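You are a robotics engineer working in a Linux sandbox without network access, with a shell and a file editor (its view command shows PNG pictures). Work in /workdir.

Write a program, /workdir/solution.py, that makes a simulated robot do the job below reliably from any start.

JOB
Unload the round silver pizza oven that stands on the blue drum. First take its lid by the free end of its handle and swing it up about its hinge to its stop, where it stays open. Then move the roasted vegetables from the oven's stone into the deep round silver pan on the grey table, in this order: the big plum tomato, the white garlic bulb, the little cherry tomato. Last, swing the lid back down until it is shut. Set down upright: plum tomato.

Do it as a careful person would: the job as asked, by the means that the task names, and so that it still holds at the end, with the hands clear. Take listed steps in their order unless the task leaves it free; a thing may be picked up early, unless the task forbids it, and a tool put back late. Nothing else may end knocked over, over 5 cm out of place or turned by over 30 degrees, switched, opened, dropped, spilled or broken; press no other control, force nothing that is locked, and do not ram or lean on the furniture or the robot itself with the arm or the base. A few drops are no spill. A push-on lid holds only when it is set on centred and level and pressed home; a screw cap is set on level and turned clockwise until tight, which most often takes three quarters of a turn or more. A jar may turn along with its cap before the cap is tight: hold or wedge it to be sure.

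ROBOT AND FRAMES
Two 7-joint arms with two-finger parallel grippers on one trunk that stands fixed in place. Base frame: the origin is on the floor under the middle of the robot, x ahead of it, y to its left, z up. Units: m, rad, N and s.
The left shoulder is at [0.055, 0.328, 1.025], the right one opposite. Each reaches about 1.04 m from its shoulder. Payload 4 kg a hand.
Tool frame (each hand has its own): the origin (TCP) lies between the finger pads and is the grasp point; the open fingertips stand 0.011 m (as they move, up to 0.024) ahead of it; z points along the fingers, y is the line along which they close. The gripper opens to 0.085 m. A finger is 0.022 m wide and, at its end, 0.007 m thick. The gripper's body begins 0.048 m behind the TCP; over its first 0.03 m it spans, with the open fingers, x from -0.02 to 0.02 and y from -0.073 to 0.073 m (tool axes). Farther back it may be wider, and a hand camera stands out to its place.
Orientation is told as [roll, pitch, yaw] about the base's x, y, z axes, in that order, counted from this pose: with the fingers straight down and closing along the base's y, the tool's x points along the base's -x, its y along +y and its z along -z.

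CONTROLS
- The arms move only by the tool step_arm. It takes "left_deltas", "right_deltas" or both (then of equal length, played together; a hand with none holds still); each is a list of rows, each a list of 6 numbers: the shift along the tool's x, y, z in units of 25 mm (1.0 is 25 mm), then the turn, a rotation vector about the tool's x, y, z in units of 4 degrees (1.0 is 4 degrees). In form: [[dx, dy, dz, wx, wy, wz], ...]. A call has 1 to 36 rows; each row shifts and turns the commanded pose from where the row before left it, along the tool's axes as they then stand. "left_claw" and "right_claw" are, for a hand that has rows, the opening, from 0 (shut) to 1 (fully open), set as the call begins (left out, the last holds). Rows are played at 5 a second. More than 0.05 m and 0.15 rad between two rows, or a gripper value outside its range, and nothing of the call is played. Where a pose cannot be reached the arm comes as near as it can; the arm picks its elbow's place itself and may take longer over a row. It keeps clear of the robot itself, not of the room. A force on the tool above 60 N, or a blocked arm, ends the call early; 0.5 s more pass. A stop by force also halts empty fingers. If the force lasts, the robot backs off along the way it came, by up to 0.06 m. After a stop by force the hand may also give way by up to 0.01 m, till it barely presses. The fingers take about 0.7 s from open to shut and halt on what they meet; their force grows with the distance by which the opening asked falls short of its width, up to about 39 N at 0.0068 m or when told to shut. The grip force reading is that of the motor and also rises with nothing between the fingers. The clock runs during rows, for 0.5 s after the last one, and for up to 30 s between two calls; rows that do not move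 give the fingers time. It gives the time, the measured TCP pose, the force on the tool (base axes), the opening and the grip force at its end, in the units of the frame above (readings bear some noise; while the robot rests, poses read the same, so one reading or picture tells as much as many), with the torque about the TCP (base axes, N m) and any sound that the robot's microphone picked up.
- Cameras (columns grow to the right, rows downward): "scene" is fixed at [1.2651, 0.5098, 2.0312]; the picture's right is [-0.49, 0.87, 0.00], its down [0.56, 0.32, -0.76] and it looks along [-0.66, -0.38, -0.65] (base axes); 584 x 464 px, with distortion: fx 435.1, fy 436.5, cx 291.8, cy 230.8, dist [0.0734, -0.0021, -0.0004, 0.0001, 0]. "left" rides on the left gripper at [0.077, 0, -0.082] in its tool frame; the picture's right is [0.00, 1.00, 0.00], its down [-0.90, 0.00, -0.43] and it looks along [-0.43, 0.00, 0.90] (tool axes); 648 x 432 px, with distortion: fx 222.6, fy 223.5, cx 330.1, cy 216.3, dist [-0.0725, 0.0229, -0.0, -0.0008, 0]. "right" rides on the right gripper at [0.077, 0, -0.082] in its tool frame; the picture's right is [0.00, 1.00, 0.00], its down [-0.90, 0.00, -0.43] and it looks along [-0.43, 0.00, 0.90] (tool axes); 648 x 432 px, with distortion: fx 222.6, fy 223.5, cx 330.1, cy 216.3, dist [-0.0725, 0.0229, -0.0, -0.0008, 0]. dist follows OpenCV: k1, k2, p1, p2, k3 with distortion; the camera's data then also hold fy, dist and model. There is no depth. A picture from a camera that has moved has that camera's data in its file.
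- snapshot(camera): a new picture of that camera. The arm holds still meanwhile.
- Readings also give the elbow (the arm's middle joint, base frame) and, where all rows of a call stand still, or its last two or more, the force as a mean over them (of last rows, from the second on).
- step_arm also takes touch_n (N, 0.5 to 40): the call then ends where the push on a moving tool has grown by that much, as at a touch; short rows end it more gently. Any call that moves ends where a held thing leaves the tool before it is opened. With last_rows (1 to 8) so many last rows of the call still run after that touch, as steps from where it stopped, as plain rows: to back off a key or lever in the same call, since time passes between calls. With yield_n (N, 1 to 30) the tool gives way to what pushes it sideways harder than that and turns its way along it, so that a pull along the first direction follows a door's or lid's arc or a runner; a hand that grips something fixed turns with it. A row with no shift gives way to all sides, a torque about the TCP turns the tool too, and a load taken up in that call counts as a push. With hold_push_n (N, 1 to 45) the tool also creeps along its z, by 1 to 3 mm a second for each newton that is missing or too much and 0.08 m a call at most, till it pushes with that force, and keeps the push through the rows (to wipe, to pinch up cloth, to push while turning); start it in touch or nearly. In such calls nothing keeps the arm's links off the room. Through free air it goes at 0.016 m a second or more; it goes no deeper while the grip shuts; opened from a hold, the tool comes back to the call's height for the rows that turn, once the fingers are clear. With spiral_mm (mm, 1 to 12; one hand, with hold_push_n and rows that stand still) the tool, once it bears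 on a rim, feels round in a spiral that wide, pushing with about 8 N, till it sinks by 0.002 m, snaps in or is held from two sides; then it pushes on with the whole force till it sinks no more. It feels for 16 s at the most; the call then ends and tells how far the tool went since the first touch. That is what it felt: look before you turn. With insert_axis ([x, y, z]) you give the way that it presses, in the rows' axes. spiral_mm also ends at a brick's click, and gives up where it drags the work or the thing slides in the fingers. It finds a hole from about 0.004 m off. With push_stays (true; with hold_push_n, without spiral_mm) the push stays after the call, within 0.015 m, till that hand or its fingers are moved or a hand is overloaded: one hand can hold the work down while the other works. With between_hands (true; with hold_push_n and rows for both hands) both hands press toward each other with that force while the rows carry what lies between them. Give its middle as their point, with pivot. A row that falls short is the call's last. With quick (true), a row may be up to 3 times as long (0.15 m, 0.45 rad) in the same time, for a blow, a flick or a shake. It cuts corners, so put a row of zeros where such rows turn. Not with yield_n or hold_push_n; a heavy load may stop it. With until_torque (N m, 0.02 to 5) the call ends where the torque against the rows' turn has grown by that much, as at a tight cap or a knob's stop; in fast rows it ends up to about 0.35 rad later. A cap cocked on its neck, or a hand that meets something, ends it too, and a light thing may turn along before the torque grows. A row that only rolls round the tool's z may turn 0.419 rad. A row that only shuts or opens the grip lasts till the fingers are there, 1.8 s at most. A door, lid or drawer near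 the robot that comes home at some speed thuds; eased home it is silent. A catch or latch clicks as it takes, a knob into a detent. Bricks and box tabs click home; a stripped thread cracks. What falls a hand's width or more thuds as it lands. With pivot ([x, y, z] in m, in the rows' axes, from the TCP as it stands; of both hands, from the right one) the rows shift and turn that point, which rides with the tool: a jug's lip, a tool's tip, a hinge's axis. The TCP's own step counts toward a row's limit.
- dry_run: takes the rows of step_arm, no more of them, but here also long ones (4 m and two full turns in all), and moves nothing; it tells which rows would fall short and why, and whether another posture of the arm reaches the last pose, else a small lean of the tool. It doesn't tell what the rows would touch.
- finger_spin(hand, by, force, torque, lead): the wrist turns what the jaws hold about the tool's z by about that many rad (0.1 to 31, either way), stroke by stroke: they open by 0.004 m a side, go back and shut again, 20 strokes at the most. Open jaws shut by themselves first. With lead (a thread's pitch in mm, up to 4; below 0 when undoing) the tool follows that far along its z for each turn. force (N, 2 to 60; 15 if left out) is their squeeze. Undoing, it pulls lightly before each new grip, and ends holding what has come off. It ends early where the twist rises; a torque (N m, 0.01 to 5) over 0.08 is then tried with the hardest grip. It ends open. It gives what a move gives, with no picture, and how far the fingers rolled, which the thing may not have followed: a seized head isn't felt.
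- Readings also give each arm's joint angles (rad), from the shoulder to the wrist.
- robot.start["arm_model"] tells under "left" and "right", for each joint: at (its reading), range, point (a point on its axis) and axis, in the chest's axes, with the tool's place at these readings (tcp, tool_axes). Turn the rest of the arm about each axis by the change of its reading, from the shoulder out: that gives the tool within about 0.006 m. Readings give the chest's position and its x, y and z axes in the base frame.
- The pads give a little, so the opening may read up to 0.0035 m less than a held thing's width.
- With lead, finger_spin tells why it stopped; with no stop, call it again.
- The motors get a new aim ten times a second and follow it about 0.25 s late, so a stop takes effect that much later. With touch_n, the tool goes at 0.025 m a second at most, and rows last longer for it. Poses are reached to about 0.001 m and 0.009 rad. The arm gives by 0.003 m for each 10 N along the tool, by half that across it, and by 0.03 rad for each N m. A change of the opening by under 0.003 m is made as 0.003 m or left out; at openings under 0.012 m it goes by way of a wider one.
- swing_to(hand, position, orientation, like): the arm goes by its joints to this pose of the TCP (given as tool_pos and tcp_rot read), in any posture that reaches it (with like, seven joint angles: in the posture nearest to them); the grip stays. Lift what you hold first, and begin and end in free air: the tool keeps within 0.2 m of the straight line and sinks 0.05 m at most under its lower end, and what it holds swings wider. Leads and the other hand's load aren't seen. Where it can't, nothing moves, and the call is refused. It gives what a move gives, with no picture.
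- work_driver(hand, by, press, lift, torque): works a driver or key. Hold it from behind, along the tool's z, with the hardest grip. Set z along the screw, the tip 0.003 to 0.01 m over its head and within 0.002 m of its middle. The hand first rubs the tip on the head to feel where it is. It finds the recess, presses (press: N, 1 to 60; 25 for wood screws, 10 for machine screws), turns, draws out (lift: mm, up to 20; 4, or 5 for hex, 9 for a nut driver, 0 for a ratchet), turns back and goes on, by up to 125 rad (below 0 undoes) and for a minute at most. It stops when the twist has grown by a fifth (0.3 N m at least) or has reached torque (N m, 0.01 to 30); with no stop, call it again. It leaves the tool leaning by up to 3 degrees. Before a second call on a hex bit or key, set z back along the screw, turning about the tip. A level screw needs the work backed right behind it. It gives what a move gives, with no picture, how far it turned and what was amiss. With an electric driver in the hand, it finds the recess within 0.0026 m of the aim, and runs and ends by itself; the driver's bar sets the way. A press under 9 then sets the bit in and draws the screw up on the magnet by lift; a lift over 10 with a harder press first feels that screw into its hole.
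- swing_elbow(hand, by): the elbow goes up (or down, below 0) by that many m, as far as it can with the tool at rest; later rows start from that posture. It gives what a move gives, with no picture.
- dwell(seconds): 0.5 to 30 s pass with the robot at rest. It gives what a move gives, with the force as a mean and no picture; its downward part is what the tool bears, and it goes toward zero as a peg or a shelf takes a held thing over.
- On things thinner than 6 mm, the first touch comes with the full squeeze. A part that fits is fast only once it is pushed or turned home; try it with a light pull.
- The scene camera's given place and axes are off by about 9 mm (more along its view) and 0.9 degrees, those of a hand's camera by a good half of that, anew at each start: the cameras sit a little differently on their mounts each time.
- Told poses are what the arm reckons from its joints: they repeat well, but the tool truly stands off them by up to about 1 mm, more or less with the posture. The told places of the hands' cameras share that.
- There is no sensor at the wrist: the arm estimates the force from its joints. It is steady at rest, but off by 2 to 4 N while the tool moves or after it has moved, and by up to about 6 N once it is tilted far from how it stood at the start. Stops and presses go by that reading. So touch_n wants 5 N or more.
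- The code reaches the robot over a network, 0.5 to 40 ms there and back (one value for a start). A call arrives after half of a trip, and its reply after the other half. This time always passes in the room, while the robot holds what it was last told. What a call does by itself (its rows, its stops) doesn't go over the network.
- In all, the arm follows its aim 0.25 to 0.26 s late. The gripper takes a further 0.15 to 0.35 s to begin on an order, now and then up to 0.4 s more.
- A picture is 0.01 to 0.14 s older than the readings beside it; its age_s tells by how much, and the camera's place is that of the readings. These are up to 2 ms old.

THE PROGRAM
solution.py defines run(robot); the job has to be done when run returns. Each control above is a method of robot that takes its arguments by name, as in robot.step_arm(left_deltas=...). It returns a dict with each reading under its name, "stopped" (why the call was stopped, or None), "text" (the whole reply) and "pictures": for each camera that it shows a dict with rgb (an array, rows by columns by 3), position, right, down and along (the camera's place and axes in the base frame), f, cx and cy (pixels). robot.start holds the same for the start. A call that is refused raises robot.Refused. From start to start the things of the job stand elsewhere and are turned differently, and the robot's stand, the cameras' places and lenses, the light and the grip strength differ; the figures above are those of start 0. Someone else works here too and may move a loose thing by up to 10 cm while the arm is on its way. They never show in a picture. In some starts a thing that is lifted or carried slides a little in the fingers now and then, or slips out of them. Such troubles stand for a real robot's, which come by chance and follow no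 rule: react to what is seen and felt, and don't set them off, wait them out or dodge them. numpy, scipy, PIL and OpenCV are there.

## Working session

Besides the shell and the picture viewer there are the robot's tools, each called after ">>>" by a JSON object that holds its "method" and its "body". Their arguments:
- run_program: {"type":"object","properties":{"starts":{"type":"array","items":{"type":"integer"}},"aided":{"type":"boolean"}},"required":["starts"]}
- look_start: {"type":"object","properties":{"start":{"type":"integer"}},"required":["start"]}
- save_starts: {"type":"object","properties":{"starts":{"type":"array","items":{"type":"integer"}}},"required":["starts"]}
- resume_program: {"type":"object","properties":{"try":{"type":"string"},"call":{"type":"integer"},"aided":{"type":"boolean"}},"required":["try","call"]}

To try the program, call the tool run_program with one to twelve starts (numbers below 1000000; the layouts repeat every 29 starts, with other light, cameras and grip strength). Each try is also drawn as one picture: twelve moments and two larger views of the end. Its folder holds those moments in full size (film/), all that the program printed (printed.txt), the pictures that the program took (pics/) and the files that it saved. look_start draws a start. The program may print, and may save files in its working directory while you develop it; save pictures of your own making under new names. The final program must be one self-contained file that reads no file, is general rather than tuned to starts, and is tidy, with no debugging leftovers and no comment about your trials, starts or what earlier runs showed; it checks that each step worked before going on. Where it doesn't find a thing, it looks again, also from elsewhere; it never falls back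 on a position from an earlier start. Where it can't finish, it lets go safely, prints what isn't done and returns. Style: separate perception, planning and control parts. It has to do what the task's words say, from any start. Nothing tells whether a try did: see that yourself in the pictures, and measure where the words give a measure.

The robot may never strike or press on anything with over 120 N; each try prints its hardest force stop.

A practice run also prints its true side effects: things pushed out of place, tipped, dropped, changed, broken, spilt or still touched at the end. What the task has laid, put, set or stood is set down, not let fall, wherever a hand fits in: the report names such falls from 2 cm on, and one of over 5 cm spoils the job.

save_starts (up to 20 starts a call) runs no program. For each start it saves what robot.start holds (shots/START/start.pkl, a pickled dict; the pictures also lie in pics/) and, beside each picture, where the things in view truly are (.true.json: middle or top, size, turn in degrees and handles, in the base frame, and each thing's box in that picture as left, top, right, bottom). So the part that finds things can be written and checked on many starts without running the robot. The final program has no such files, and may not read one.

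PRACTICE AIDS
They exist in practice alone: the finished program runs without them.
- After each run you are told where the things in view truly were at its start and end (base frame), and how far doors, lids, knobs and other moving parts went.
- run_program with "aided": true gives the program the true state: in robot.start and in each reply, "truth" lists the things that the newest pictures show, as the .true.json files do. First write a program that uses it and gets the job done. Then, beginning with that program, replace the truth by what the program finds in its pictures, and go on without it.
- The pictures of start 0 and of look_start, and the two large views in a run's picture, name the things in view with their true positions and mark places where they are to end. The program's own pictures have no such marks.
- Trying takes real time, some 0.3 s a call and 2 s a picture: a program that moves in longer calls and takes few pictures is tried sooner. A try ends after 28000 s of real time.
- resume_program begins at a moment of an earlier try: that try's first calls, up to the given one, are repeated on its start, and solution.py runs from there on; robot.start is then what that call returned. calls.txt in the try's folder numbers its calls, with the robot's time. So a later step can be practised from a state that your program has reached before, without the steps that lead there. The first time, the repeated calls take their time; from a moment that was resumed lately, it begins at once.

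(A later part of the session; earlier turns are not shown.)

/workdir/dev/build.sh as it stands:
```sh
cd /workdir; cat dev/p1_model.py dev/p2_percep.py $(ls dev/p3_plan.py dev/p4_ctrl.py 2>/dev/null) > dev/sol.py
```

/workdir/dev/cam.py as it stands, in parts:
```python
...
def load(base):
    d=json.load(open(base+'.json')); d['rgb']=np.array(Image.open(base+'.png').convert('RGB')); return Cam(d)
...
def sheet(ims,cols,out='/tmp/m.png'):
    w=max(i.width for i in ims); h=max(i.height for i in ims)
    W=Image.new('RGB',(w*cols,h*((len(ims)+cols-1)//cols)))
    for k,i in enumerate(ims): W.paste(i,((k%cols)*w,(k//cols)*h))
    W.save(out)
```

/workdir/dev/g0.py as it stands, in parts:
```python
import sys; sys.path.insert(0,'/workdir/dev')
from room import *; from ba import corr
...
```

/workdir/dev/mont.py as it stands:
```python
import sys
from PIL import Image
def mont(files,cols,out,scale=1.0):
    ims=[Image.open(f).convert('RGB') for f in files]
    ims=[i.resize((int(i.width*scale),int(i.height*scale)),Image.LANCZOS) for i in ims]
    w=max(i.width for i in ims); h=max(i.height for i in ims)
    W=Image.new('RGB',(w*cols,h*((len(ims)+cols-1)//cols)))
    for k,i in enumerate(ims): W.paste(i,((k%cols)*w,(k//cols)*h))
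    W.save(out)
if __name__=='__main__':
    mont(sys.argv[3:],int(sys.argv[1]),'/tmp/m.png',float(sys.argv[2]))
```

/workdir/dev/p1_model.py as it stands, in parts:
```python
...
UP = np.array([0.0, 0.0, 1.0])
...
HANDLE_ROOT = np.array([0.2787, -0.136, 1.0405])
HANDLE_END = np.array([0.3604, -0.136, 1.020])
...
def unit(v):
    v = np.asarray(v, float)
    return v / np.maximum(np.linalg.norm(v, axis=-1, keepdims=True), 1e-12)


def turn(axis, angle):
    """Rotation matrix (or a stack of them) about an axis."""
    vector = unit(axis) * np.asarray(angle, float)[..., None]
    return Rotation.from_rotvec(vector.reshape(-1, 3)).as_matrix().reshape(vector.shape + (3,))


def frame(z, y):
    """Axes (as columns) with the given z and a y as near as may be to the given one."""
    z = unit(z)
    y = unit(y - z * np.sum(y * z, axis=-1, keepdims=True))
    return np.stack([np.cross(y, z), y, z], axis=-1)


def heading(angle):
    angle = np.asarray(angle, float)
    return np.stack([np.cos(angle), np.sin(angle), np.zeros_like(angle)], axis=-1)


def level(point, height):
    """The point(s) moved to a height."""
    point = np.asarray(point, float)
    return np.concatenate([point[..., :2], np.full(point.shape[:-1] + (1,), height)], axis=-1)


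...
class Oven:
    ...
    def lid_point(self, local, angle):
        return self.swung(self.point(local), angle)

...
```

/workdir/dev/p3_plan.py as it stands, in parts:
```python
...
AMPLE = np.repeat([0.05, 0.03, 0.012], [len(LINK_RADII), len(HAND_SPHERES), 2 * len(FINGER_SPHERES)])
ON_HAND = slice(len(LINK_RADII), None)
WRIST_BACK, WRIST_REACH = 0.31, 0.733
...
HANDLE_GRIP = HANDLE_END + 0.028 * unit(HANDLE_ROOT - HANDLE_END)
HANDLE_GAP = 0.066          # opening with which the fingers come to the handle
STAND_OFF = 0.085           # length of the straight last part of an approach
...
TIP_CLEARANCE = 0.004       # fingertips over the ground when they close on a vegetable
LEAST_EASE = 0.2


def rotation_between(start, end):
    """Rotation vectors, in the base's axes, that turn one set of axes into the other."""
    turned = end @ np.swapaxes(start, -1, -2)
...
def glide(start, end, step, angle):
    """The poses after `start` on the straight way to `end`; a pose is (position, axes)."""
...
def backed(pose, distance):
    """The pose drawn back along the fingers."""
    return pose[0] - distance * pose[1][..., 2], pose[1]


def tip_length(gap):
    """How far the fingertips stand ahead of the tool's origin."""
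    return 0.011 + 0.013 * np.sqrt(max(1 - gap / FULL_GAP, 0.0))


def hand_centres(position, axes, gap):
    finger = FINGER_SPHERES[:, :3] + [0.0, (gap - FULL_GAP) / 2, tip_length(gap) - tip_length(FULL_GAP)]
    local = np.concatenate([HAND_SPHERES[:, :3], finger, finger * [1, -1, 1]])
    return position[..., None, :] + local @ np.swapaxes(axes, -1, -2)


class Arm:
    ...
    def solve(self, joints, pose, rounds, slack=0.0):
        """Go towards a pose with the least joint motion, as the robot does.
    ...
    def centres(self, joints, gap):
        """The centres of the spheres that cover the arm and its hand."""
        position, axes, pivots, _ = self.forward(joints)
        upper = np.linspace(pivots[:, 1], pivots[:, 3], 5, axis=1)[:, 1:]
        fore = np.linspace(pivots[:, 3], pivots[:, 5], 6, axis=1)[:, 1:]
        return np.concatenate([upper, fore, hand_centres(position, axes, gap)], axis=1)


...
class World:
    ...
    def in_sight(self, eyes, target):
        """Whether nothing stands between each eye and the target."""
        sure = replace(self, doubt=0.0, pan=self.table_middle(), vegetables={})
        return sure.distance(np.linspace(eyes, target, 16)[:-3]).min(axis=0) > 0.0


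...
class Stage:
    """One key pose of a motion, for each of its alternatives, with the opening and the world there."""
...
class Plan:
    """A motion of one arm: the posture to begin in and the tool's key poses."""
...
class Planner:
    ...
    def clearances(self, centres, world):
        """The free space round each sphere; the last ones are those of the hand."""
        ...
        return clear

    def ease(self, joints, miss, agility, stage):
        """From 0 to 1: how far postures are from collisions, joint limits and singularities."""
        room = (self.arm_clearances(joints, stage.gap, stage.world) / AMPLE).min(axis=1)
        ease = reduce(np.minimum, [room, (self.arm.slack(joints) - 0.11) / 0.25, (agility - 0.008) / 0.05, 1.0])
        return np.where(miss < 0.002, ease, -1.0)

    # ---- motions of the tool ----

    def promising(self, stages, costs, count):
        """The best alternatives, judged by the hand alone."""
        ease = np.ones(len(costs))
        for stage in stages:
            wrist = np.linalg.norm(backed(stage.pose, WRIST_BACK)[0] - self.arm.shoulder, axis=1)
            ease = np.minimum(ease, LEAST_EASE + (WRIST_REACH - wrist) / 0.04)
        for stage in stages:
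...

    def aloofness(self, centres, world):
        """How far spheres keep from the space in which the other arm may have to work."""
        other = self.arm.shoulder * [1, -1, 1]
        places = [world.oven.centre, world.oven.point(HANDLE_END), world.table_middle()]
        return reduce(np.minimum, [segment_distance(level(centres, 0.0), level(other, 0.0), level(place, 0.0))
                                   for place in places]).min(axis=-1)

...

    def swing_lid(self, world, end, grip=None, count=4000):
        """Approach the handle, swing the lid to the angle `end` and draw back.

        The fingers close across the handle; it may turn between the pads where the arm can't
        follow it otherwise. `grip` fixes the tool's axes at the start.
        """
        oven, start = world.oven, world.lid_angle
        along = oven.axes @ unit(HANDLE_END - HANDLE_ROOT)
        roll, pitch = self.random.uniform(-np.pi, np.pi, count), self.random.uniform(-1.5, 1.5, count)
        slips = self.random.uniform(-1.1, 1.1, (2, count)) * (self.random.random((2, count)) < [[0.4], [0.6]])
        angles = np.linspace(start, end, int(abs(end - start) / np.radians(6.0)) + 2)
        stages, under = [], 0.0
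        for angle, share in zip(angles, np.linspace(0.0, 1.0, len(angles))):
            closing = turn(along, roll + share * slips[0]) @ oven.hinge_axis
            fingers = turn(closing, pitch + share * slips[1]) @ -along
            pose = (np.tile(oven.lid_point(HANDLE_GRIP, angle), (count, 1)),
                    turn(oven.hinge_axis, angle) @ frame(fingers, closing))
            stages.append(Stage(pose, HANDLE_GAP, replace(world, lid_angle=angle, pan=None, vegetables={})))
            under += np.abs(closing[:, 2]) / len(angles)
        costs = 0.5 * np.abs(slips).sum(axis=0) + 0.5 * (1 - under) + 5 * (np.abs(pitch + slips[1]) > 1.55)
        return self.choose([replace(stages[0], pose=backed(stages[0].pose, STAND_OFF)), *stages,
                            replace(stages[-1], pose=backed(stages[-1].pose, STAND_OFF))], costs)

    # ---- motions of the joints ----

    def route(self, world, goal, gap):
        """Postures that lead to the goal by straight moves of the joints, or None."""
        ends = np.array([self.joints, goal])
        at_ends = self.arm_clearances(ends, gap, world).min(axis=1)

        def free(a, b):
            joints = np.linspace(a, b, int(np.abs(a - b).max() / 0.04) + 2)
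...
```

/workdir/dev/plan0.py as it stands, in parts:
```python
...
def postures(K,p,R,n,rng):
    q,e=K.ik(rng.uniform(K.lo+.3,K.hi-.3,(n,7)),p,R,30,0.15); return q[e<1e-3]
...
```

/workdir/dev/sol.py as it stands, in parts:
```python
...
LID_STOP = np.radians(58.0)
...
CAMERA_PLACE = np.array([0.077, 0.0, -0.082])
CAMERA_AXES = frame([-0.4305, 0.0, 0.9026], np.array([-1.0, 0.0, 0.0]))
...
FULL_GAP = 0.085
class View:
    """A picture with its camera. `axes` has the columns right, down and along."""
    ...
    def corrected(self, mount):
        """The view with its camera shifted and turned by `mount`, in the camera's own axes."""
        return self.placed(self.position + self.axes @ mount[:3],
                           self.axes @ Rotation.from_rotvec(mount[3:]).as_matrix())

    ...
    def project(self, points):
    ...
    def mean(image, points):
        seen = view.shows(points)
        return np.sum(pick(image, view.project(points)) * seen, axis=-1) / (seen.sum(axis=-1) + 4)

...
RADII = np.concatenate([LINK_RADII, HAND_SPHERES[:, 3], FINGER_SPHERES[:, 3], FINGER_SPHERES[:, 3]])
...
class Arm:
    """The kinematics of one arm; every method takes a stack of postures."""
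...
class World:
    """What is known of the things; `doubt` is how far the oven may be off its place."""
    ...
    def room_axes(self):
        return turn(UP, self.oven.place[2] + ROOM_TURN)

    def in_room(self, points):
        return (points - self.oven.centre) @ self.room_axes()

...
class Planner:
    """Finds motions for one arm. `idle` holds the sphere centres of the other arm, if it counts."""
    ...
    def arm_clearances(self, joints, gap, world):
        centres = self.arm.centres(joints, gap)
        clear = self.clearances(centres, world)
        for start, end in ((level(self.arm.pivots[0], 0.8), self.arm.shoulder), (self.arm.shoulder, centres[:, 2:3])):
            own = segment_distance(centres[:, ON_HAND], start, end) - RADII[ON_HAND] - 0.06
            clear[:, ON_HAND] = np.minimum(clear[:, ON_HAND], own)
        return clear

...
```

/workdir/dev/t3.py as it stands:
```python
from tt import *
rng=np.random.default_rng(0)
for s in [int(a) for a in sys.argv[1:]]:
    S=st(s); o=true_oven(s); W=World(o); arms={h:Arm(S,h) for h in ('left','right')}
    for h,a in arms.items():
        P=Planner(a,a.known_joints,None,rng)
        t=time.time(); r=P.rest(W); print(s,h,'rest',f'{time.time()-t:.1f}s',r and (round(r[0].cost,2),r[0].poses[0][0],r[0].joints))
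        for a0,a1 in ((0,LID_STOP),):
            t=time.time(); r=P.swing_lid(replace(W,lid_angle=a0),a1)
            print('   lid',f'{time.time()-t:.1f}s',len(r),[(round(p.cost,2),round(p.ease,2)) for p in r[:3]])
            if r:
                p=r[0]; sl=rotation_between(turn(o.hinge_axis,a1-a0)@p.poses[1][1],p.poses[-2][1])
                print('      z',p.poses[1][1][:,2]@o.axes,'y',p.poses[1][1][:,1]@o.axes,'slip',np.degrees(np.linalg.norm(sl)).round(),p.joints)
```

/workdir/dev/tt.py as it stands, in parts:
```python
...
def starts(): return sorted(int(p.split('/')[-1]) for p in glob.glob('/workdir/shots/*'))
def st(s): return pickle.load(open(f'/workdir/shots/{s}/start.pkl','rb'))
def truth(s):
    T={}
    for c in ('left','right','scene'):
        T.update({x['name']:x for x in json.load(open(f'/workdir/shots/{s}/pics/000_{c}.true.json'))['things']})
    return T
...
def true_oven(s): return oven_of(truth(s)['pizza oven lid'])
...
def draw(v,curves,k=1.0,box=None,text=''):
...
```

```bash
cd /workdir; python3 - <<'E'
s=open('dev/p3_plan.py').read()
a=s.index("    # ---- motions of the tool ----"); b=s.index("    def aloofness")
s=s[:a]+'''    # ---- searching among motions of the tool ----

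    def hand_ease(self, stages):
        """The ease of each alternative as far as the hand's poses alone tell it."""
        ease = 1.0
        for stage in stages:
            wrist = np.linalg.norm(backed(stage.pose, WRIST_BACK)[0] - self.arm.shoulder, axis=1)
            room = self.clearances(hand_centres(*stage.pose, stage.gap), stage.world) / AMPLE[ON_HAND]
            ease = reduce(np.minimum, [ease, room.min(axis=1), (WRIST_REACH - wrist) / 0.03])
        return ease

    def follow(self, stages, joints):
        """The least ease along each alternative, when the arm begins it in these postures."""
        ease = np.ones(len(joints))
        for before, stage in zip(stages, stages[1:]):
            swinging = stage.world.lid_angle != before.world.lid_angle
            for pose in [stage.pose] if swinging else glide(before.pose, stage.pose, 0.055, 0.2):
                joints, miss, agility = self.arm.solve(joints, pose, 2)
                ease = np.minimum(ease, self.ease(joints, miss, agility, stage))
        return ease

    def search(self, build, low, high, from_here=False, posture_cost=None):
        """Good plans among the alternatives, the best first.

        build(choices) gives the stages and the costs for rows of choices between `low` and `high`.
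        With `from_here` the first stage is where the tool stands; else any posture may begin.
        """
        low, high = np.array(low, float), np.array(high, float)

        def varied(choices, spread, times):
            changes = self.random.normal(0.0, spread, (times,) + choices.shape) * (high - low)
            changes[0] = 0.0
            return np.clip(choices + changes, low, high).reshape(-1, len(low))

        choices = self.random.uniform(low, high, (600 if from_here else 2500, len(low)))
        for spread, times in ((0.1, 10), (0.04, 6), (0.0, 1))[2 * from_here:]:
            stages, costs = build(choices)
            costs = costs + strain(self.hand_ease(stages[from_here:])) + 0.7 * self.random.random(len(costs))
            choices = varied(choices[np.argsort(costs)[:120]], spread, times)
        joints = np.tile(self.joints, (len(choices), 1))
        if not from_here:
            joints = np.concatenate([joints, joints + self.random.normal(0.0, 0.6, joints.shape),
                                     self.random.uniform(self.arm.low, self.arm.high, (5 * len(joints), 7))])
            choices = np.tile(choices, (7, 1))
        for rounds, spread in ((25, 0.04), (6, 0.015), (6, None)):
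            stages, costs = build(choices)
            ease = 1.0
            if not from_here:
                joints, miss, agility = self.arm.solve(joints, stages[0].pose, rounds, 0.2)
                ease = self.ease(joints, miss, agility, stages[0])
            ease = np.minimum(ease, self.follow(stages, joints))
            costs = costs + strain(ease) + np.abs(joints - self.joints) @ TRAVEL_COST
            costs = costs + (posture_cost(joints) if posture_cost else 0.0)
            best = np.argsort(costs)[:30]
            if spread is not None:
                choices = varied(choices[best], spread, 8)
                nudges = self.random.normal(0.0, 0.0 if from_here else 5 * spread, (len(choices), 7))
                nudges[:len(best)] = 0.0
                joints = np.tile(joints[best], (8, 1)) + nudges
        return [Plan(self.arm.side, joints[i], [(s.pose[0][i], s.pose[1][i]) for s in stages], costs[i], ease[i])
                for i in best if ease[i] > LEAST_EASE and costs[i] < RULED_OUT]

    # ---- the motions of the job ----

    def look(self, world, target, distances, rises, facing=None):
        """Poses from which the hand's camera sees the target, at best from the side `facing`."""
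        wary = replace(world, doubt=world.doubt + 0.02)

        def build(choices):
            distance, rise, around, roll = choices.T
            outward = heading(around) * np.cos(rise)[:, None] + np.outer(np.sin(rise), UP)
            eyes = target + outward * distance[:, None]
            axes = turn(outward, roll) @ frame(-outward, -UP) @ turn([1, 0, 0], -0.15) @ CAMERA_AXES.T
            costs = 2 * RULED_OUT * ~world.in_sight(eyes, target)
            return ([Stage((eyes - axes @ CAMERA_PLACE, axes), FULL_GAP, wary)],
                    costs + (0.0 if facing is None else 1 - heading(around) @ facing))

        return self.search(build, *zip(distances, rises, FULL_TURN, FULL_TURN))

    def rest(self, world):
        """Poses near the shoulder, away from the oven, the lid's sweep and the pan."""
        wary = replace(world, doubt=world.doubt + 0.04)
        outward = np.array([1.0, np.sign(self.arm.shoulder[1]), 1.0])

        def crowding(centres):
            return 3.0 * np.maximum(0.5 - self.aloofness(centres, world), 0.0)

        def build(choices):
            pose = (self.arm.shoulder + choices[:, :3] * outward,
                    frame(level(choices[:, 3:5], -1.0), heading(choices[:, 5])))
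            return [Stage(pose, FULL_GAP, wary)], crowding(hand_centres(*pose, FULL_GAP))

        return self.search(build, *zip((-0.2, 0.3), (-0.1, 0.35), (0.1, 0.45), (-0.5, 0.5), (-0.5, 0.5), FULL_TURN),
                           posture_cost=lambda joints: crowding(self.arm.centres(joints, FULL_GAP)))

'''+s[b:]
a=s.index("    def swing_lid"); b=s.index("    # ---- motions of the joints")
s=s[:a]+'''    def swing_lid(self, world, end):
        """Approach the handle, swing the lid to the angle `end` and draw back.

        The fingers close across the handle, at best with one of them under it. The handle may
        turn between the pads where the arm can't follow it otherwise.
        """
        oven = world.oven
        along = oven.axes @ unit(HANDLE_END - HANDLE_ROOT)
        angles = np.linspace(world.lid_angle, end, int(abs(end - world.lid_angle) / np.radians(6.0)) + 2)

        def build(choices):
            roll, roll_slip, first_pitch, last_pitch = choices.T
            stages, costs = [], 0.5 * (np.abs(roll_slip) + np.abs(last_pitch - first_pitch))
            for angle, share in zip(angles, np.linspace(0.0, 1.0, len(angles))):
                closing = turn(along, roll + share * roll_slip) @ oven.hinge_axis
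                fingers = turn(closing, first_pitch + share * (last_pitch - first_pitch)) @ -along
                pose = (np.tile(oven.lid_point(HANDLE_GRIP, angle), (len(choices), 1)),
                        turn(oven.hinge_axis, angle) @ frame(fingers, closing))
                stages.append(Stage(pose, HANDLE_GAP, replace(world, lid_angle=angle, pan=None, vegetables={})))
                costs = costs + 0.5 * (1 - np.abs(closing[:, 2])) / len(angles)
            return [replace(stages[0], pose=backed(stages[0].pose, STAND_OFF)), *stages,
                    replace(stages[-1], pose=backed(stages[-1].pose, STAND_OFF))], costs

        return self.search(build, *zip(FULL_TURN, (-1.1, 1.1), (-1.6, 1.6), (-1.6, 1.6)))

'''+s[b:]
s=s.replace("""        return np.where(miss < 0.002, ease, -1.0)
""","""        return np.minimum(ease, np.maximum(1.5 - miss / 0.001, -1 - 20 * miss))
""")
s=s.replace('''LEAST_EASE = 0.2
''','''LEAST_EASE = 0.2
RULED_OUT = 20.0
FULL_TURN = (-3.3, 3.3)
TRAVEL_COST = 0.04 * np.array([1.0, 1.0, 0.7, 0.7, 0.5, 0.5, 0.3])
''')
s=s.replace('''def tip_length(gap):''','''def strain(ease):
    """The cost of moving with so little ease."""
    return 2 * (1 - np.sqrt(np.maximum(ease, LEAST_EASE))) + 4 * np.maximum(LEAST_EASE - ease, 0.0)


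def tip_length(gap):''')
open('dev/p3_plan.py','w').write(s)
E
sh dev/build.sh; python3 dev/t3.py 0 1 7 3 9 26
```

```text
0 left rest 0.2s (np.float64(0.07), array([0.296, 0.673, 1.247]), array([-1.868,  0.111, -0.802,  1.208, -0.18 ,  1.561, -0.429]))
   lid 1.4s 30 [(np.float64(1.77), np.float64(0.56)), (np.float64(1.83), np.float64(0.49)), (np.float64(1.83), np.float64(0.48))]
      z [-0.955  0.219 -0.199] y [0.111 0.889 0.444] slip 86.0 [-1.021  1.715 -1.973  2.045  1.278  0.638 -0.248]
0 right rest 0.2s (np.float64(0.16), array([ 0.114, -0.55 ,  1.125]), array([-0.559, -0.493,  0.615,  1.915,  0.072,  1.409, -2.559]))
   lid 1.4s 30 [(np.float64(0.74), np.float64(0.98)), (np.float64(0.79), np.float64(0.95)), (np.float64(0.79), np.float64(1.0))]
      z [-0.42  -0.781 -0.462] y [ 0.199 -0.576  0.793] slip 46.0 [ 0.509  0.622 -0.968  1.821  1.753  1.323 -0.03 ]
1 left rest 0.2s (np.float64(0.12), array([0.173, 0.606, 1.166]), array([-2.641,  0.752, -2.162,  1.609,  0.414,  1.595, -1.265]))
   lid 1.4s 30 [(np.float64(1.78), np.float64(0.56)), (np.float64(1.82), np.float64(0.55)), (np.float64(1.83), np.float64(0.55))]
      z [-0.952  0.083 -0.296] y [0.038 0.987 0.153] slip 71.0 [-1.231  1.551 -2.006  2.254  1.375  0.623 -0.266]
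1 right rest 0.2s (np.float64(0.23), array([ 0.049, -0.507,  1.154]), array([-0.398, -0.706,  0.153,  1.981, -2.645, -1.678, -2.279]))
   lid 1.4s 30 [(np.float64(0.71), np.float64(0.94)), (np.float64(0.72), np.float64(1.0)), (np.float64(0.72), np.float64(1.0))]
      z [-0.326 -0.766 -0.554] y [ 0.19  -0.627  0.755] slip 42.0 [ 1.208  0.393 -0.013  1.741  1.267  0.812  0.178]
7 left rest 0.2s (np.float64(0.05), array([0.292, 0.641, 1.196]), array([-1.871,  0.229, -1.294,  1.3  ,  0.333,  1.63 , -2.433]))
   lid 1.5s 30 [(np.float64(1.89), np.float64(0.56)), (np.float64(1.91), np.float64(0.56)), (np.float64(1.91), np.float64(0.55))]
      z [-0.915  0.094 -0.392] y [0.037 0.988 0.149] slip 84.0 [-0.931  1.345 -1.988  2.261  1.713  0.681 -0.798]
7 right rest 0.2s (np.float64(0.13), array([-0.115, -0.608,  1.186]), array([-0.352, -0.849,  0.891,  1.548,  0.503,  1.673, -2.478]))
   lid 1.4s 30 [(np.float64(0.73), np.float64(0.98)), (np.float64(0.74), np.float64(1.0)), (np.float64(0.76), np.float64(0.99))]
      z [-0.502 -0.659 -0.56 ] y [ 0.171 -0.711  0.682] slip 54.0 [ 0.525  0.567 -1.047  1.78   1.502  1.465  0.125]
3 left rest 0.2s (np.float64(0.32), array([-0.116,  0.283,  1.125]), array([-0.399,  0.218,  2.702,  1.856,  0.279,  1.684, -1.772]))
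   lid 1.4s 0 []
3 right rest 0.2s (np.float64(0.08), array([ 0.275, -0.618,  1.273]), array([ 0.364, -0.337,  1.025,  1.315,  0.119,  1.59 , -0.762]))
   lid 1.4s 0 []
9 left rest 0.2s (np.float64(0.36), array([-0.048,  0.514,  1.131]), array([-0.503, -0.991,  0.611,  1.891,  0.43 ,  1.654, -2.611]))
   lid 1.4s 30 [(np.float64(2.06), np.float64(0.56)), (np.float64(2.07), np.float64(0.55)), (np.float64(2.1), np.float64(0.55))]
      z [-0.729 -0.193 -0.656] y [-0.056  0.973 -0.224] slip 105.0 [ 1.182  0.085  0.313  2.015  1.023  0.801 -1.352]
9 right rest 0.2s (np.float64(0.08), array([-0.028, -0.326,  1.14 ]), array([ 2.34 , -0.886,  0.107,  2.039, -0.236,  1.657,  2.548]))
   lid 1.4s 30 [(np.float64(2.09), np.float64(0.55)), (np.float64(2.09), np.float64(0.54)), (np.float64(2.09), np.float64(0.53))]
      z [-0.943  0.274 -0.189] y [0.135 0.833 0.537] slip 119.0 [ 1.329  0.996 -0.051  1.085 -1.802 -1.677  1.603]
26 left rest 0.2s (np.float64(0.05), array([0.337, 0.491, 1.158]), array([-1.775,  0.371, -1.895,  1.554,  0.537,  1.681,  1.429]))
   lid 1.4s 0 []
26 right rest 0.2s (np.float64(1.2), array([-0.121, -0.639,  1.237]), array([-0.333, -0.744,  0.909,  1.398,  0.506,  1.676, -1.841]))
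   lid 1.4s 30 [(np.float64(0.71), np.float64(1.0)), (np.float64(0.74), np.float64(0.88)), (np.float64(0.74), np.float64(1.0))]
      z [-0.511 -0.631 -0.583] y [ 0.164 -0.738  0.654] slip 52.0 [0.726 0.117 0.045 2.084 1.07  1.169 0.13 ]
```

```bash
cd /workdir; cat > /tmp/a.py <<'E'
import sys; sys.path.insert(0,'/workdir/dev')
from tt import *
import sol
sol.LEAST_EASE=0.2
rng=np.random.default_rng(0); s=3
S=st(s); o=true_oven(s); W=World(o); a=Arm(S,'right'); P=Planner(a,a.known_joints,None,rng)
src=open('/workdir/dev/sol.py').read().replace("if ease[i] > LEAST_EASE and costs[i] < RULED_OUT","")
g={}; exec(src,g)
W=g['World'](g['Oven'](*o.place)); a=g['Arm'](S,'right'); P=g['Planner'](a,a.known_joints,None,rng)
for k in range(3):
  p=P.swing_lid(W,LID_STOP)[0]; q=p.joints[None]; print(p.cost,p.ease)
  ang=np.r_[0,np.linspace(0,LID_STOP,len(p.poses)-2),LID_STOP]
  for pose,an in zip(p.poses,ang):
    q,miss,ag=a.solve(q,pose,5); c=P.arm_clearances(q,.066,g['replace'](W,lid_angle=an))[0]; i=(c/AMPLE).argmin()
    print(q[0],miss,ag,i,round(c[i],3),W.in_room(a.centres(q,.066)[0,i]),pose[1][:,2],pose[1][:,1])
E
python3 /tmp/a.py; python3 dev/mont.py 3 1.1 shots/3/pics/000_scene.png shots/32/pics/000_scene.png shots/61/pics/000_scene.png shots/90/pics/000_scene.png shots/3/pics/000_right.png shots/3/pics/000_left.png
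```

```text
3.426363266693099 -0.2828493087633391
[-0.229  0.853 -0.079  1.14  -1.366  0.808 -0.034] [0.] [0.074] 1 0.013 [0.62  0.519 1.163] [ 0.691  0.619 -0.374] [-0.44  -0.05  -0.897]
[-0.112  1.016 -0.044  0.895 -1.327  0.753 -0.164] [0.] [0.065] 1 -0.014 [0.596 0.503 1.136] [ 0.691  0.619 -0.374] [-0.44  -0.05  -0.897]
[-0.098  0.936 -0.03   0.897 -1.312  0.724 -0.144] [0.] [0.064] 1 -0.0 [0.605 0.5   1.15 ] [ 0.729  0.592 -0.342] [-0.356 -0.099 -0.929]
[-0.078  0.861 -0.014  0.889 -1.29   0.698 -0.131] [0.] [0.062] 1 0.012 [0.614 0.496 1.162] [ 0.762  0.571 -0.305] [-0.268 -0.15  -0.951]
[-0.05   0.793  0.004  0.872 -1.262  0.675 -0.122] [0.] [0.061] 0 0.018 [0.698 0.487 1.099] [ 0.789  0.554 -0.264] [-0.179 -0.204 -0.962]
[-0.015  0.732  0.025  0.845 -1.226  0.656 -0.12 ] [0.] [0.059] 0 0.023 [0.703 0.485 1.103] [ 0.81   0.543 -0.22 ] [-0.088 -0.259 -0.962]
[ 0.028  0.678  0.05   0.809 -1.183  0.64  -0.123] [0.] [0.058] 0 0.027 [0.707 0.482 1.107] [ 0.824  0.539 -0.175] [ 0.004 -0.314 -0.949]
[ 0.079  0.633  0.078  0.763 -1.131  0.628 -0.132] [0.] [0.056] 0 0.031 [0.71  0.479 1.11 ] [ 0.832  0.54  -0.129] [ 0.094 -0.367 -0.925]
[ 0.138  0.597  0.112  0.706 -1.071  0.623 -0.148] [0.] [0.054] 0 0.034 [0.713 0.475 1.112] [ 0.833  0.546 -0.085] [ 0.183 -0.418 -0.89 ]
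[ 0.205  0.572  0.151  0.636 -1.003  0.626 -0.17 ] [0.] [0.052] 0 0.037 [0.716 0.472 1.113] [ 0.828  0.559 -0.043] [ 0.27  -0.465 -0.843]
[ 0.278  0.56   0.195  0.549 -0.929  0.641 -0.199] [0.] [0.048] 0 0.038 [0.717 0.468 1.114] [ 0.817  0.576 -0.005] [ 0.353 -0.507 -0.787]
[ 0.353  0.566  0.245  0.435 -0.853  0.672 -0.237] [0.] [0.041] 3 0.028 [0.558 0.405 1.379] [0.801 0.598 0.028] [ 0.431 -0.543 -0.72 ]
[ 0.287  0.29   0.121  0.89  -0.984  0.573  0.044] [0.] [0.055] 0 0.065 [0.742 0.475 1.126] [0.801 0.598 0.028] [ 0.431 -0.543 -0.72 ]
3.4473103151941595 -0.23808902329827047
[-0.166  0.844  0.049  1.259  1.479 -0.857  0.197] [0.] [0.078] 1 0.015 [0.619 0.509 1.165] [ 0.734  0.61  -0.299] [ 0.38  -0.004  0.925]
[-0.067  1.002  0.063  1.002  1.511 -0.771  0.062] [0.] [0.068] 1 -0.012 [0.596 0.495 1.138] [ 0.734  0.61  -0.299] [ 0.38  -0.004  0.925]
[-0.067  0.927  0.047  1.027  1.46  -0.737  0.171] [0.] [0.066] 1 0.001 [0.605 0.495 1.151] [ 0.774  0.589 -0.232] [0.268 0.026 0.963]
[-0.062  0.859  0.031  1.039  1.409 -0.711  0.277] [0.] [0.064] 1 0.012 [0.614 0.493 1.162] [ 0.802  0.576 -0.159] [0.152 0.061 0.987]
[-0.053  0.8    0.018  1.038  1.362 -0.694  0.379] [0.] [0.063] 0 0.018 [0.698 0.488 1.098] [ 0.816  0.572 -0.083] [0.033 0.097 0.995]
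[-0.039  0.748  0.008  1.025  1.323 -0.684  0.473] [0.] [0.062] 0 0.022 [0.702 0.486 1.102] [ 0.817  0.577 -0.007] [-0.086  0.134  0.987]
[-0.02   0.704 -0.001  0.999  1.296 -0.681  0.556] [0.] [0.062] 0 0.025 [0.705 0.485 1.105] [0.804 0.591 0.067] [-0.204  0.168  0.964]
[ 0.005  0.669 -0.007  0.959  1.284 -0.683  0.625] [0.] [0.061] 0 0.028 [0.708 0.483 1.107] [0.779 0.612 0.136] [-0.319  0.199  0.927]
[ 0.035  0.644 -0.01   0.904  1.289 -0.688  0.677] [0.] [0.061] 0 0.03 [0.71  0.481 1.109] [0.741 0.641 0.198] [-0.428  0.224  0.875]
[ 0.071  0.629 -0.01   0.832  1.314 -0.698  0.708] [0.] [0.06] 0 0.031 [0.711 0.479 1.11 ] [0.692 0.677 0.251] [-0.531  0.243  0.812]
[ 0.115  0.626 -0.004  0.737  1.359 -0.712  0.714] [0.] [0.057] 0 0.031 [0.711 0.476 1.11 ] [0.633 0.717 0.292] [-0.626  0.253  0.738]
[ 0.166  0.641  0.013  0.611  1.426 -0.732  0.688] [0.] [0.052] 0 0.03 [0.71  0.473 1.109] [0.565 0.761 0.32 ] [-0.712  0.253  0.655]
[-0.005  0.453 -0.098  1.025  1.265 -0.862  0.966] [0.] [0.076] 0 0.049 [0.727 0.484 1.12 ] [0.565 0.761 0.32 ] [-0.712  0.253  0.655]
3.265625131828699 -0.2483746014781421
[-0.197  0.853 -0.008  1.301 -1.732  0.846  0.303] [0.] [0.078] 1 0.013 [0.619 0.514 1.163] [ 0.75   0.609 -0.26 ] [-0.349  0.031 -0.936]
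[-0.092  1.006  0.004  1.039 -1.696  0.751  0.169] [0.] [0.067] 1 -0.012 [0.596 0.5   1.138] [ 0.75   0.609 -0.26 ] [-0.349  0.031 -0.936]
[-0.079  0.929  0.021  1.028 -1.675  0.73   0.182] [0.] [0.066] 1 0.001 [0.605 0.497 1.151] [ 0.774  0.591 -0.228] [-0.265 -0.024 -0.964]
[-0.059  0.857  0.04   1.009 -1.646  0.709  0.188] [0.] [0.064] 1 0.012 [0.614 0.493 1.162] [ 0.793  0.578 -0.193] [-0.18  -0.082 -0.98 ]
[-0.034  0.792  0.06   0.981 -1.609  0.69   0.187] [0.] [0.062] 0 0.018 [0.698 0.486 1.099] [ 0.806  0.57  -0.157] [-0.092 -0.141 -0.986]
[-0.002  0.732  0.082  0.944 -1.563  0.672  0.178] [0.] [0.06] 0 0.022 [0.702 0.484 1.103] [ 0.815  0.567 -0.12 ] [-0.005 -0.2   -0.98 ]
[ 0.037  0.68   0.107  0.898 -1.508  0.658  0.162] [0.] [0.058] 0 0.027 [0.706 0.481 1.107] [ 0.818  0.569 -0.083] [ 0.083 -0.259 -0.962]
[ 0.085  0.636  0.137  0.841 -1.443  0.648  0.137] [0.] [0.057] 0 0.03 [0.71  0.478 1.109] [ 0.816  0.576 -0.047] [ 0.169 -0.315 -0.934]
[ 0.14   0.601  0.171  0.774 -1.368  0.643  0.102] [0.] [0.055] 0 0.034 [0.713 0.475 1.112] [ 0.809  0.588 -0.014] [ 0.252 -0.369 -0.895]
[ 0.203  0.577  0.213  0.692 -1.284  0.647  0.057] [0.] [0.053] 0 0.036 [0.715 0.472 1.113] [0.797 0.603 0.016] [ 0.333 -0.418 -0.845]
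[ 0.272  0.566  0.262  0.592 -1.194  0.662  0.002] [0.] [0.049] 0 0.038 [0.717 0.468 1.113] [0.781 0.623 0.041] [ 0.41  -0.463 -0.786]
[ 0.341  0.574  0.32   0.462 -1.102  0.695 -0.069] [0.] [0.042] 3 0.026 [0.554 0.406 1.377] [0.761 0.646 0.061] [ 0.483 -0.501 -0.718]
[ 0.283  0.309  0.202  0.91  -1.24   0.647  0.245] [0.] [0.059] 0 0.063 [0.74  0.474 1.125] [0.761 0.646 0.061] [ 0.483 -0.501 -0.718]
```

View /tmp/m.png

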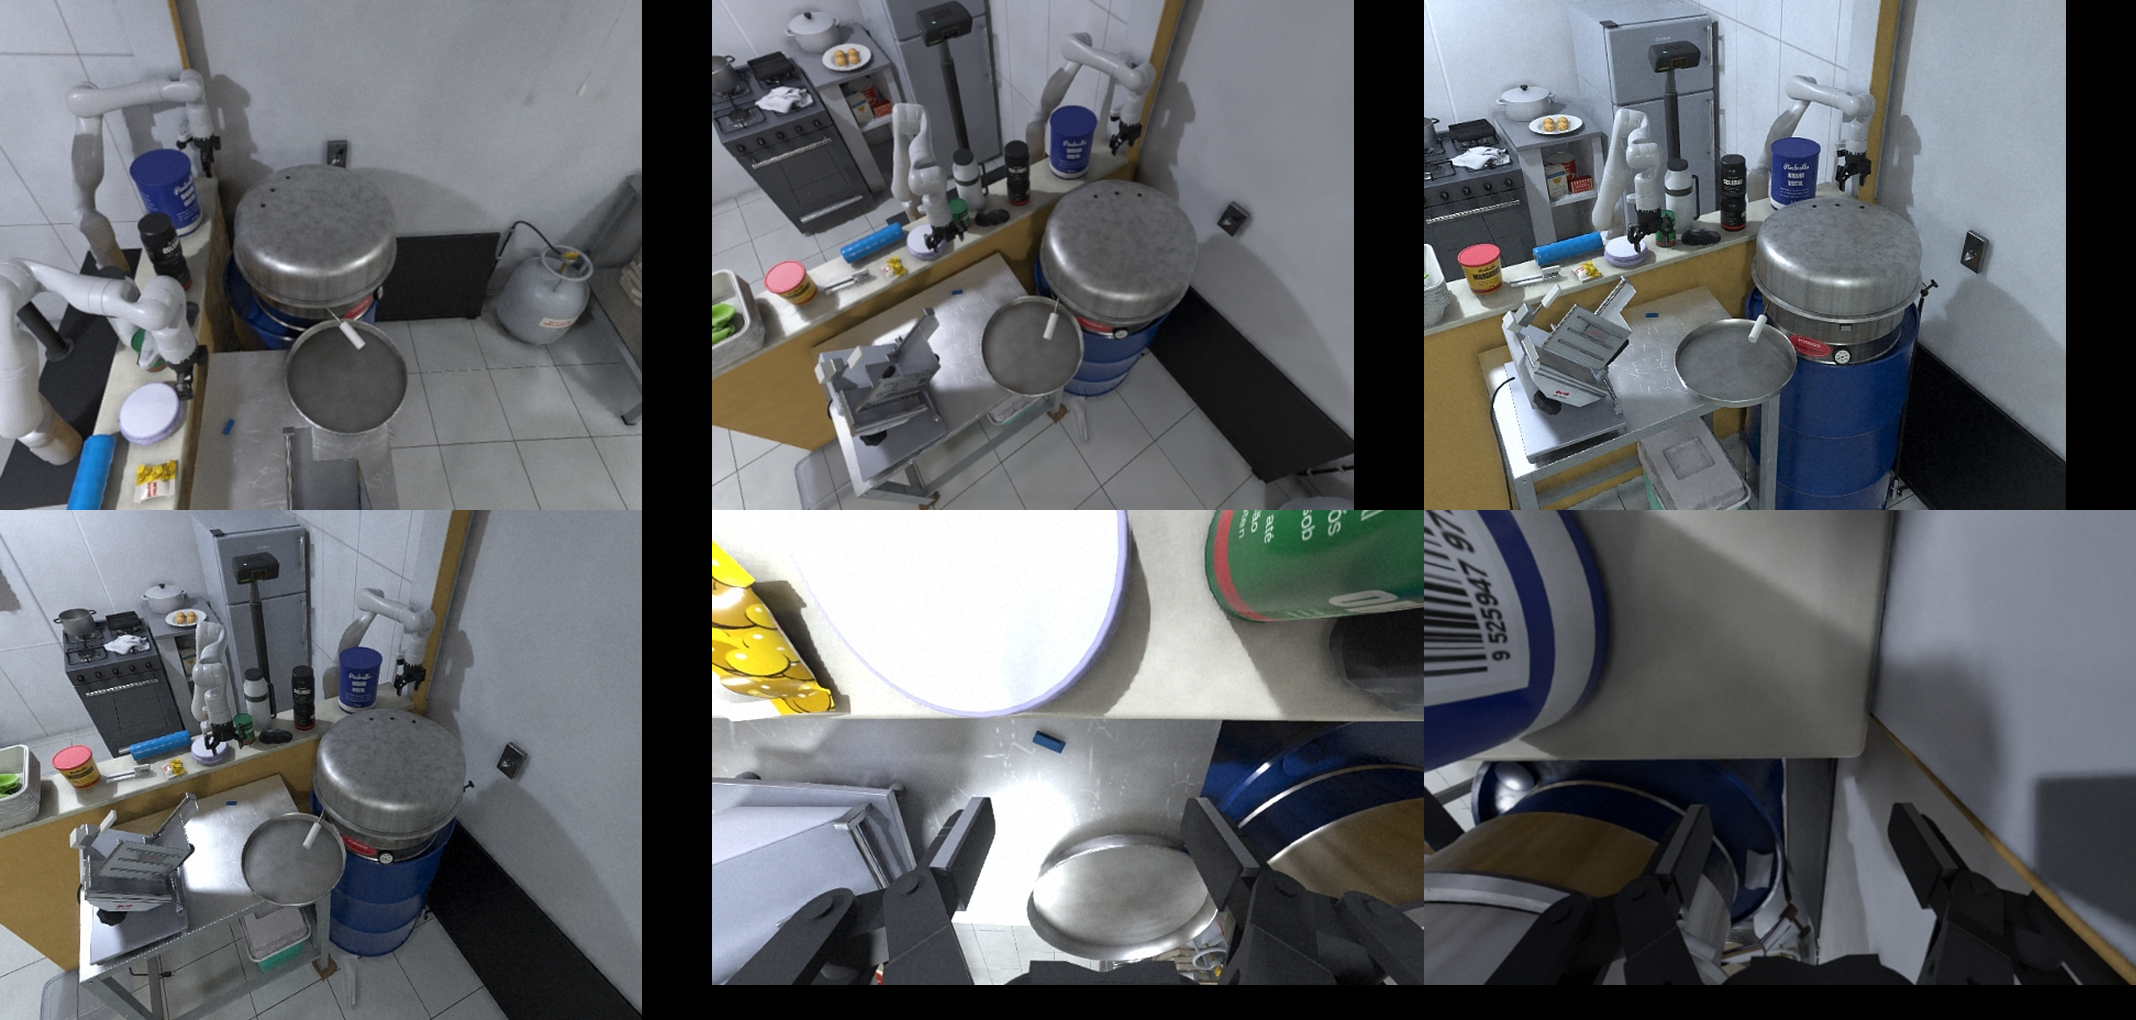

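```bash
cd /workdir; cat > /tmp/a.py <<'E'
import sys; sys.path.insert(0,'/workdir/dev')
from tt import *
import collections
D=collections.defaultdict(list)
for s in starts():
    o=true_oven(s); W=World(o)
    for n,t in truth(s).items():
        c=W.in_room(np.array(t['centre'])); D[n].append((c,t.get('size'),t.get('foot_top_z',t.get('top_z')),None if 'corners' not in t else W.in_room(np.array(t['corners'])).round(3).tolist(),None if 'yaw' not in t else round((t['yaw']-np.degrees(o.place[2])+127)%360)))
for n,v in D.items():
    C=np.array([x[0] for x in v]); print(n,len(v),np.median(C,0),np.ptp(C,axis=0),v[0][1:])
E
python3 /tmp/a.py
```

```text
pizza oven lid 60 [-0.002  0.009  1.183] [0.    0.001 0.   ] (None, None, None, None)
deep pizza pan 60 [-0.014  0.453  0.92 ] [0.254 0.149 0.   ] ([0.36, 0.351, 0.031], [0.905, 0.936], None, 215)
oven thermometer needle 28 [-0.214  0.122  0.928] [0.    0.001 0.   ] (None, None, None, None)
slicer carriage 54 [0.017 0.762 1.09 ] [0. 0. 0.] (None, None, None, None)
oven gas knob 48 [-0.085 -0.363  0.949] [0. 0. 0.] (None, None, None, None)
slicer gauge plate 48 [-0.037  0.881  1.069] [0.001 0.    0.   ] (None, None, None, None)
slicer food pusher 33 [0.047 0.831 1.102] [0.    0.001 0.   ] (None, None, None, None)
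crumpled paper towel 39 [-0.002 -0.27   0.872] [0. 0. 0.] (None, 0.878, [[0.056, -0.253, 0.868], [-0.053, -0.237, 0.869], [-0.06, -0.288, 0.869], [0.048, -0.304, 0.869]], None)
slicer thickness knob 23 [-0.052  0.941  1.011] [0. 0. 0.] (None, None, None, None)
round kitchen scale 6 [0.435 0.536 1.07 ] [0. 0. 0.] ([0.144, 0.144, 0.041], [1.05, 1.091], None, 270)
tall oregano tin 6 [0.451 0.386 1.104] [0. 0. 0.] ([0.074, 0.072, 0.108], [1.05, 1.158], None, 290)
shortening tub 6 [ 0.468 -0.147  1.168] [0. 0. 0.] ([0.182, 0.182, 0.236], [1.05, 1.285], None, 240)
potato straws bag 6 [0.4   0.685 1.061] [0. 0. 0.] (None, 1.073, [[0.444, 0.655, 1.065], [0.436, 0.724, 1.066], [0.356, 0.715, 1.059], [0.364, 0.646, 1.057]], None)
black padded pouch 6 [0.402 0.279 1.067] [0. 0. 0.] (None, 1.096, [[0.441, 0.328, 1.069], [0.404, 0.342, 1.06], [0.361, 0.225, 1.061], [0.399, 0.211, 1.058]], None)
plastic tag 11 [0.274 0.525 0.909] [0.    0.193 0.   ] ([0.042, 0.018, 0.008], [0.905, 0.913], None, 245)
white coffee thermos 6 [0.512 0.286 1.175] [0. 0. 0.] ([0.092, 0.12, 0.25], [1.05, 1.3], None, 350)
blue bag roll 6 [0.528 0.699 1.079] [0. 0. 0.] ([0.216, 0.057, 0.06], [1.041, 1.117], None, 271)
thermos cap 6 [0.515 0.3   1.296] [0. 0. 0.] ([0.07, 0.07, 0.016], [1.288, 1.304], None, 350)
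yeast jar 6 [0.435 0.13  1.115] [0. 0. 0.] ([0.092, 0.09, 0.131], [1.05, 1.181], None, 330)
annatto jar 6 [0.435 0.13  1.246] [0. 0. 0.] ([0.092, 0.09, 0.131], [1.181, 1.312], None, 240)
deli slicer frame 9 [0.039 0.885 1.069] [0. 0. 0.] ([0.282, 0.387, 0.328], [0.905, 1.233], None, 270)
oven igniter key 14 [-0.204  0.11   1.026] [0. 0. 0.] (None, None, None, None)
can opener key 5 [0.432 0.783 1.079] [0. 0. 0.] (None, None, None, None)
can opener 5 [0.44  0.835 1.058] [0. 0. 0.] ([0.145, 0.04, 0.016], [1.05, 1.066], None, 262)
```

```bash
cd /workdir; cat > /tmp/a.py <<'E'
import sys; sys.path.insert(0,'/workdir/dev')
from tt import *
ims=[]
for s in (3,32,61,90):
    S=st(s); o=true_oven(s); W=World(o); v=View(S['pictures']['scene'])
    T=json.load(open(f'/workdir/shots/{s}/pics/000_scene.true.json'))['things']
    P=[(t['centre'],[(t['box'][0]+t['box'][2])/2-.5,(t['box'][1]+t['box'][3])/2-.5]) for t in T if 'size' in t and 'box' in t and t['name'] not in('white coffee thermos','deli slicer frame')]
    X=np.array([p[0] for p in P]); U=np.array([p[1] for p in P])
    r=least_squares(lambda m:np.r_[(v.corrected(m).project(X)-U).ravel(),m/.02],np.zeros(6),loss='soft_l1'); v=v.corrected(r.x); print(r.x,np.abs(r.fun).mean())
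    Rr=W.room_axes(); C=[]
    for x,col in ((.35,'red'),(.56,'lime'),(.59,'cyan'),(.62,'red')):
        C.append((o.centre+np.linspace([x,-.4,1.05],[x,1.3,1.05],50)@Rr.T,col))
    for h in ('left','right'):
        a=Arm(S,h); c=a.centres(a.known_joints[None],.085)[0]
        for p,rad in zip(c,RADII):
            w=frame(p-v.position,UP); an=np.linspace(0,6.28,28)[:,None]; C.append((p+rad*(np.cos(an)*w[:,0]+np.sin(an)*w[:,1]),'magenta'))
    ims.append(draw(v,C,2.4,(0,0,420,400)))
sheet(ims,2)
E
python3 /tmp/a.py
```

```text
[-0.008 -0.002  0.005  0.005  0.018 -0.008] 1.8867054549001867
[ 0.003 -0.017  0.024 -0.001 -0.008  0.009] 0.6422764561645314
[ 0.006 -0.014  0.012 -0.012 -0.012 -0.015] 0.6142325757503161
[ 0.021 -0.016  0.009 -0.004 -0.006 -0.002] 0.5580809303921332
```

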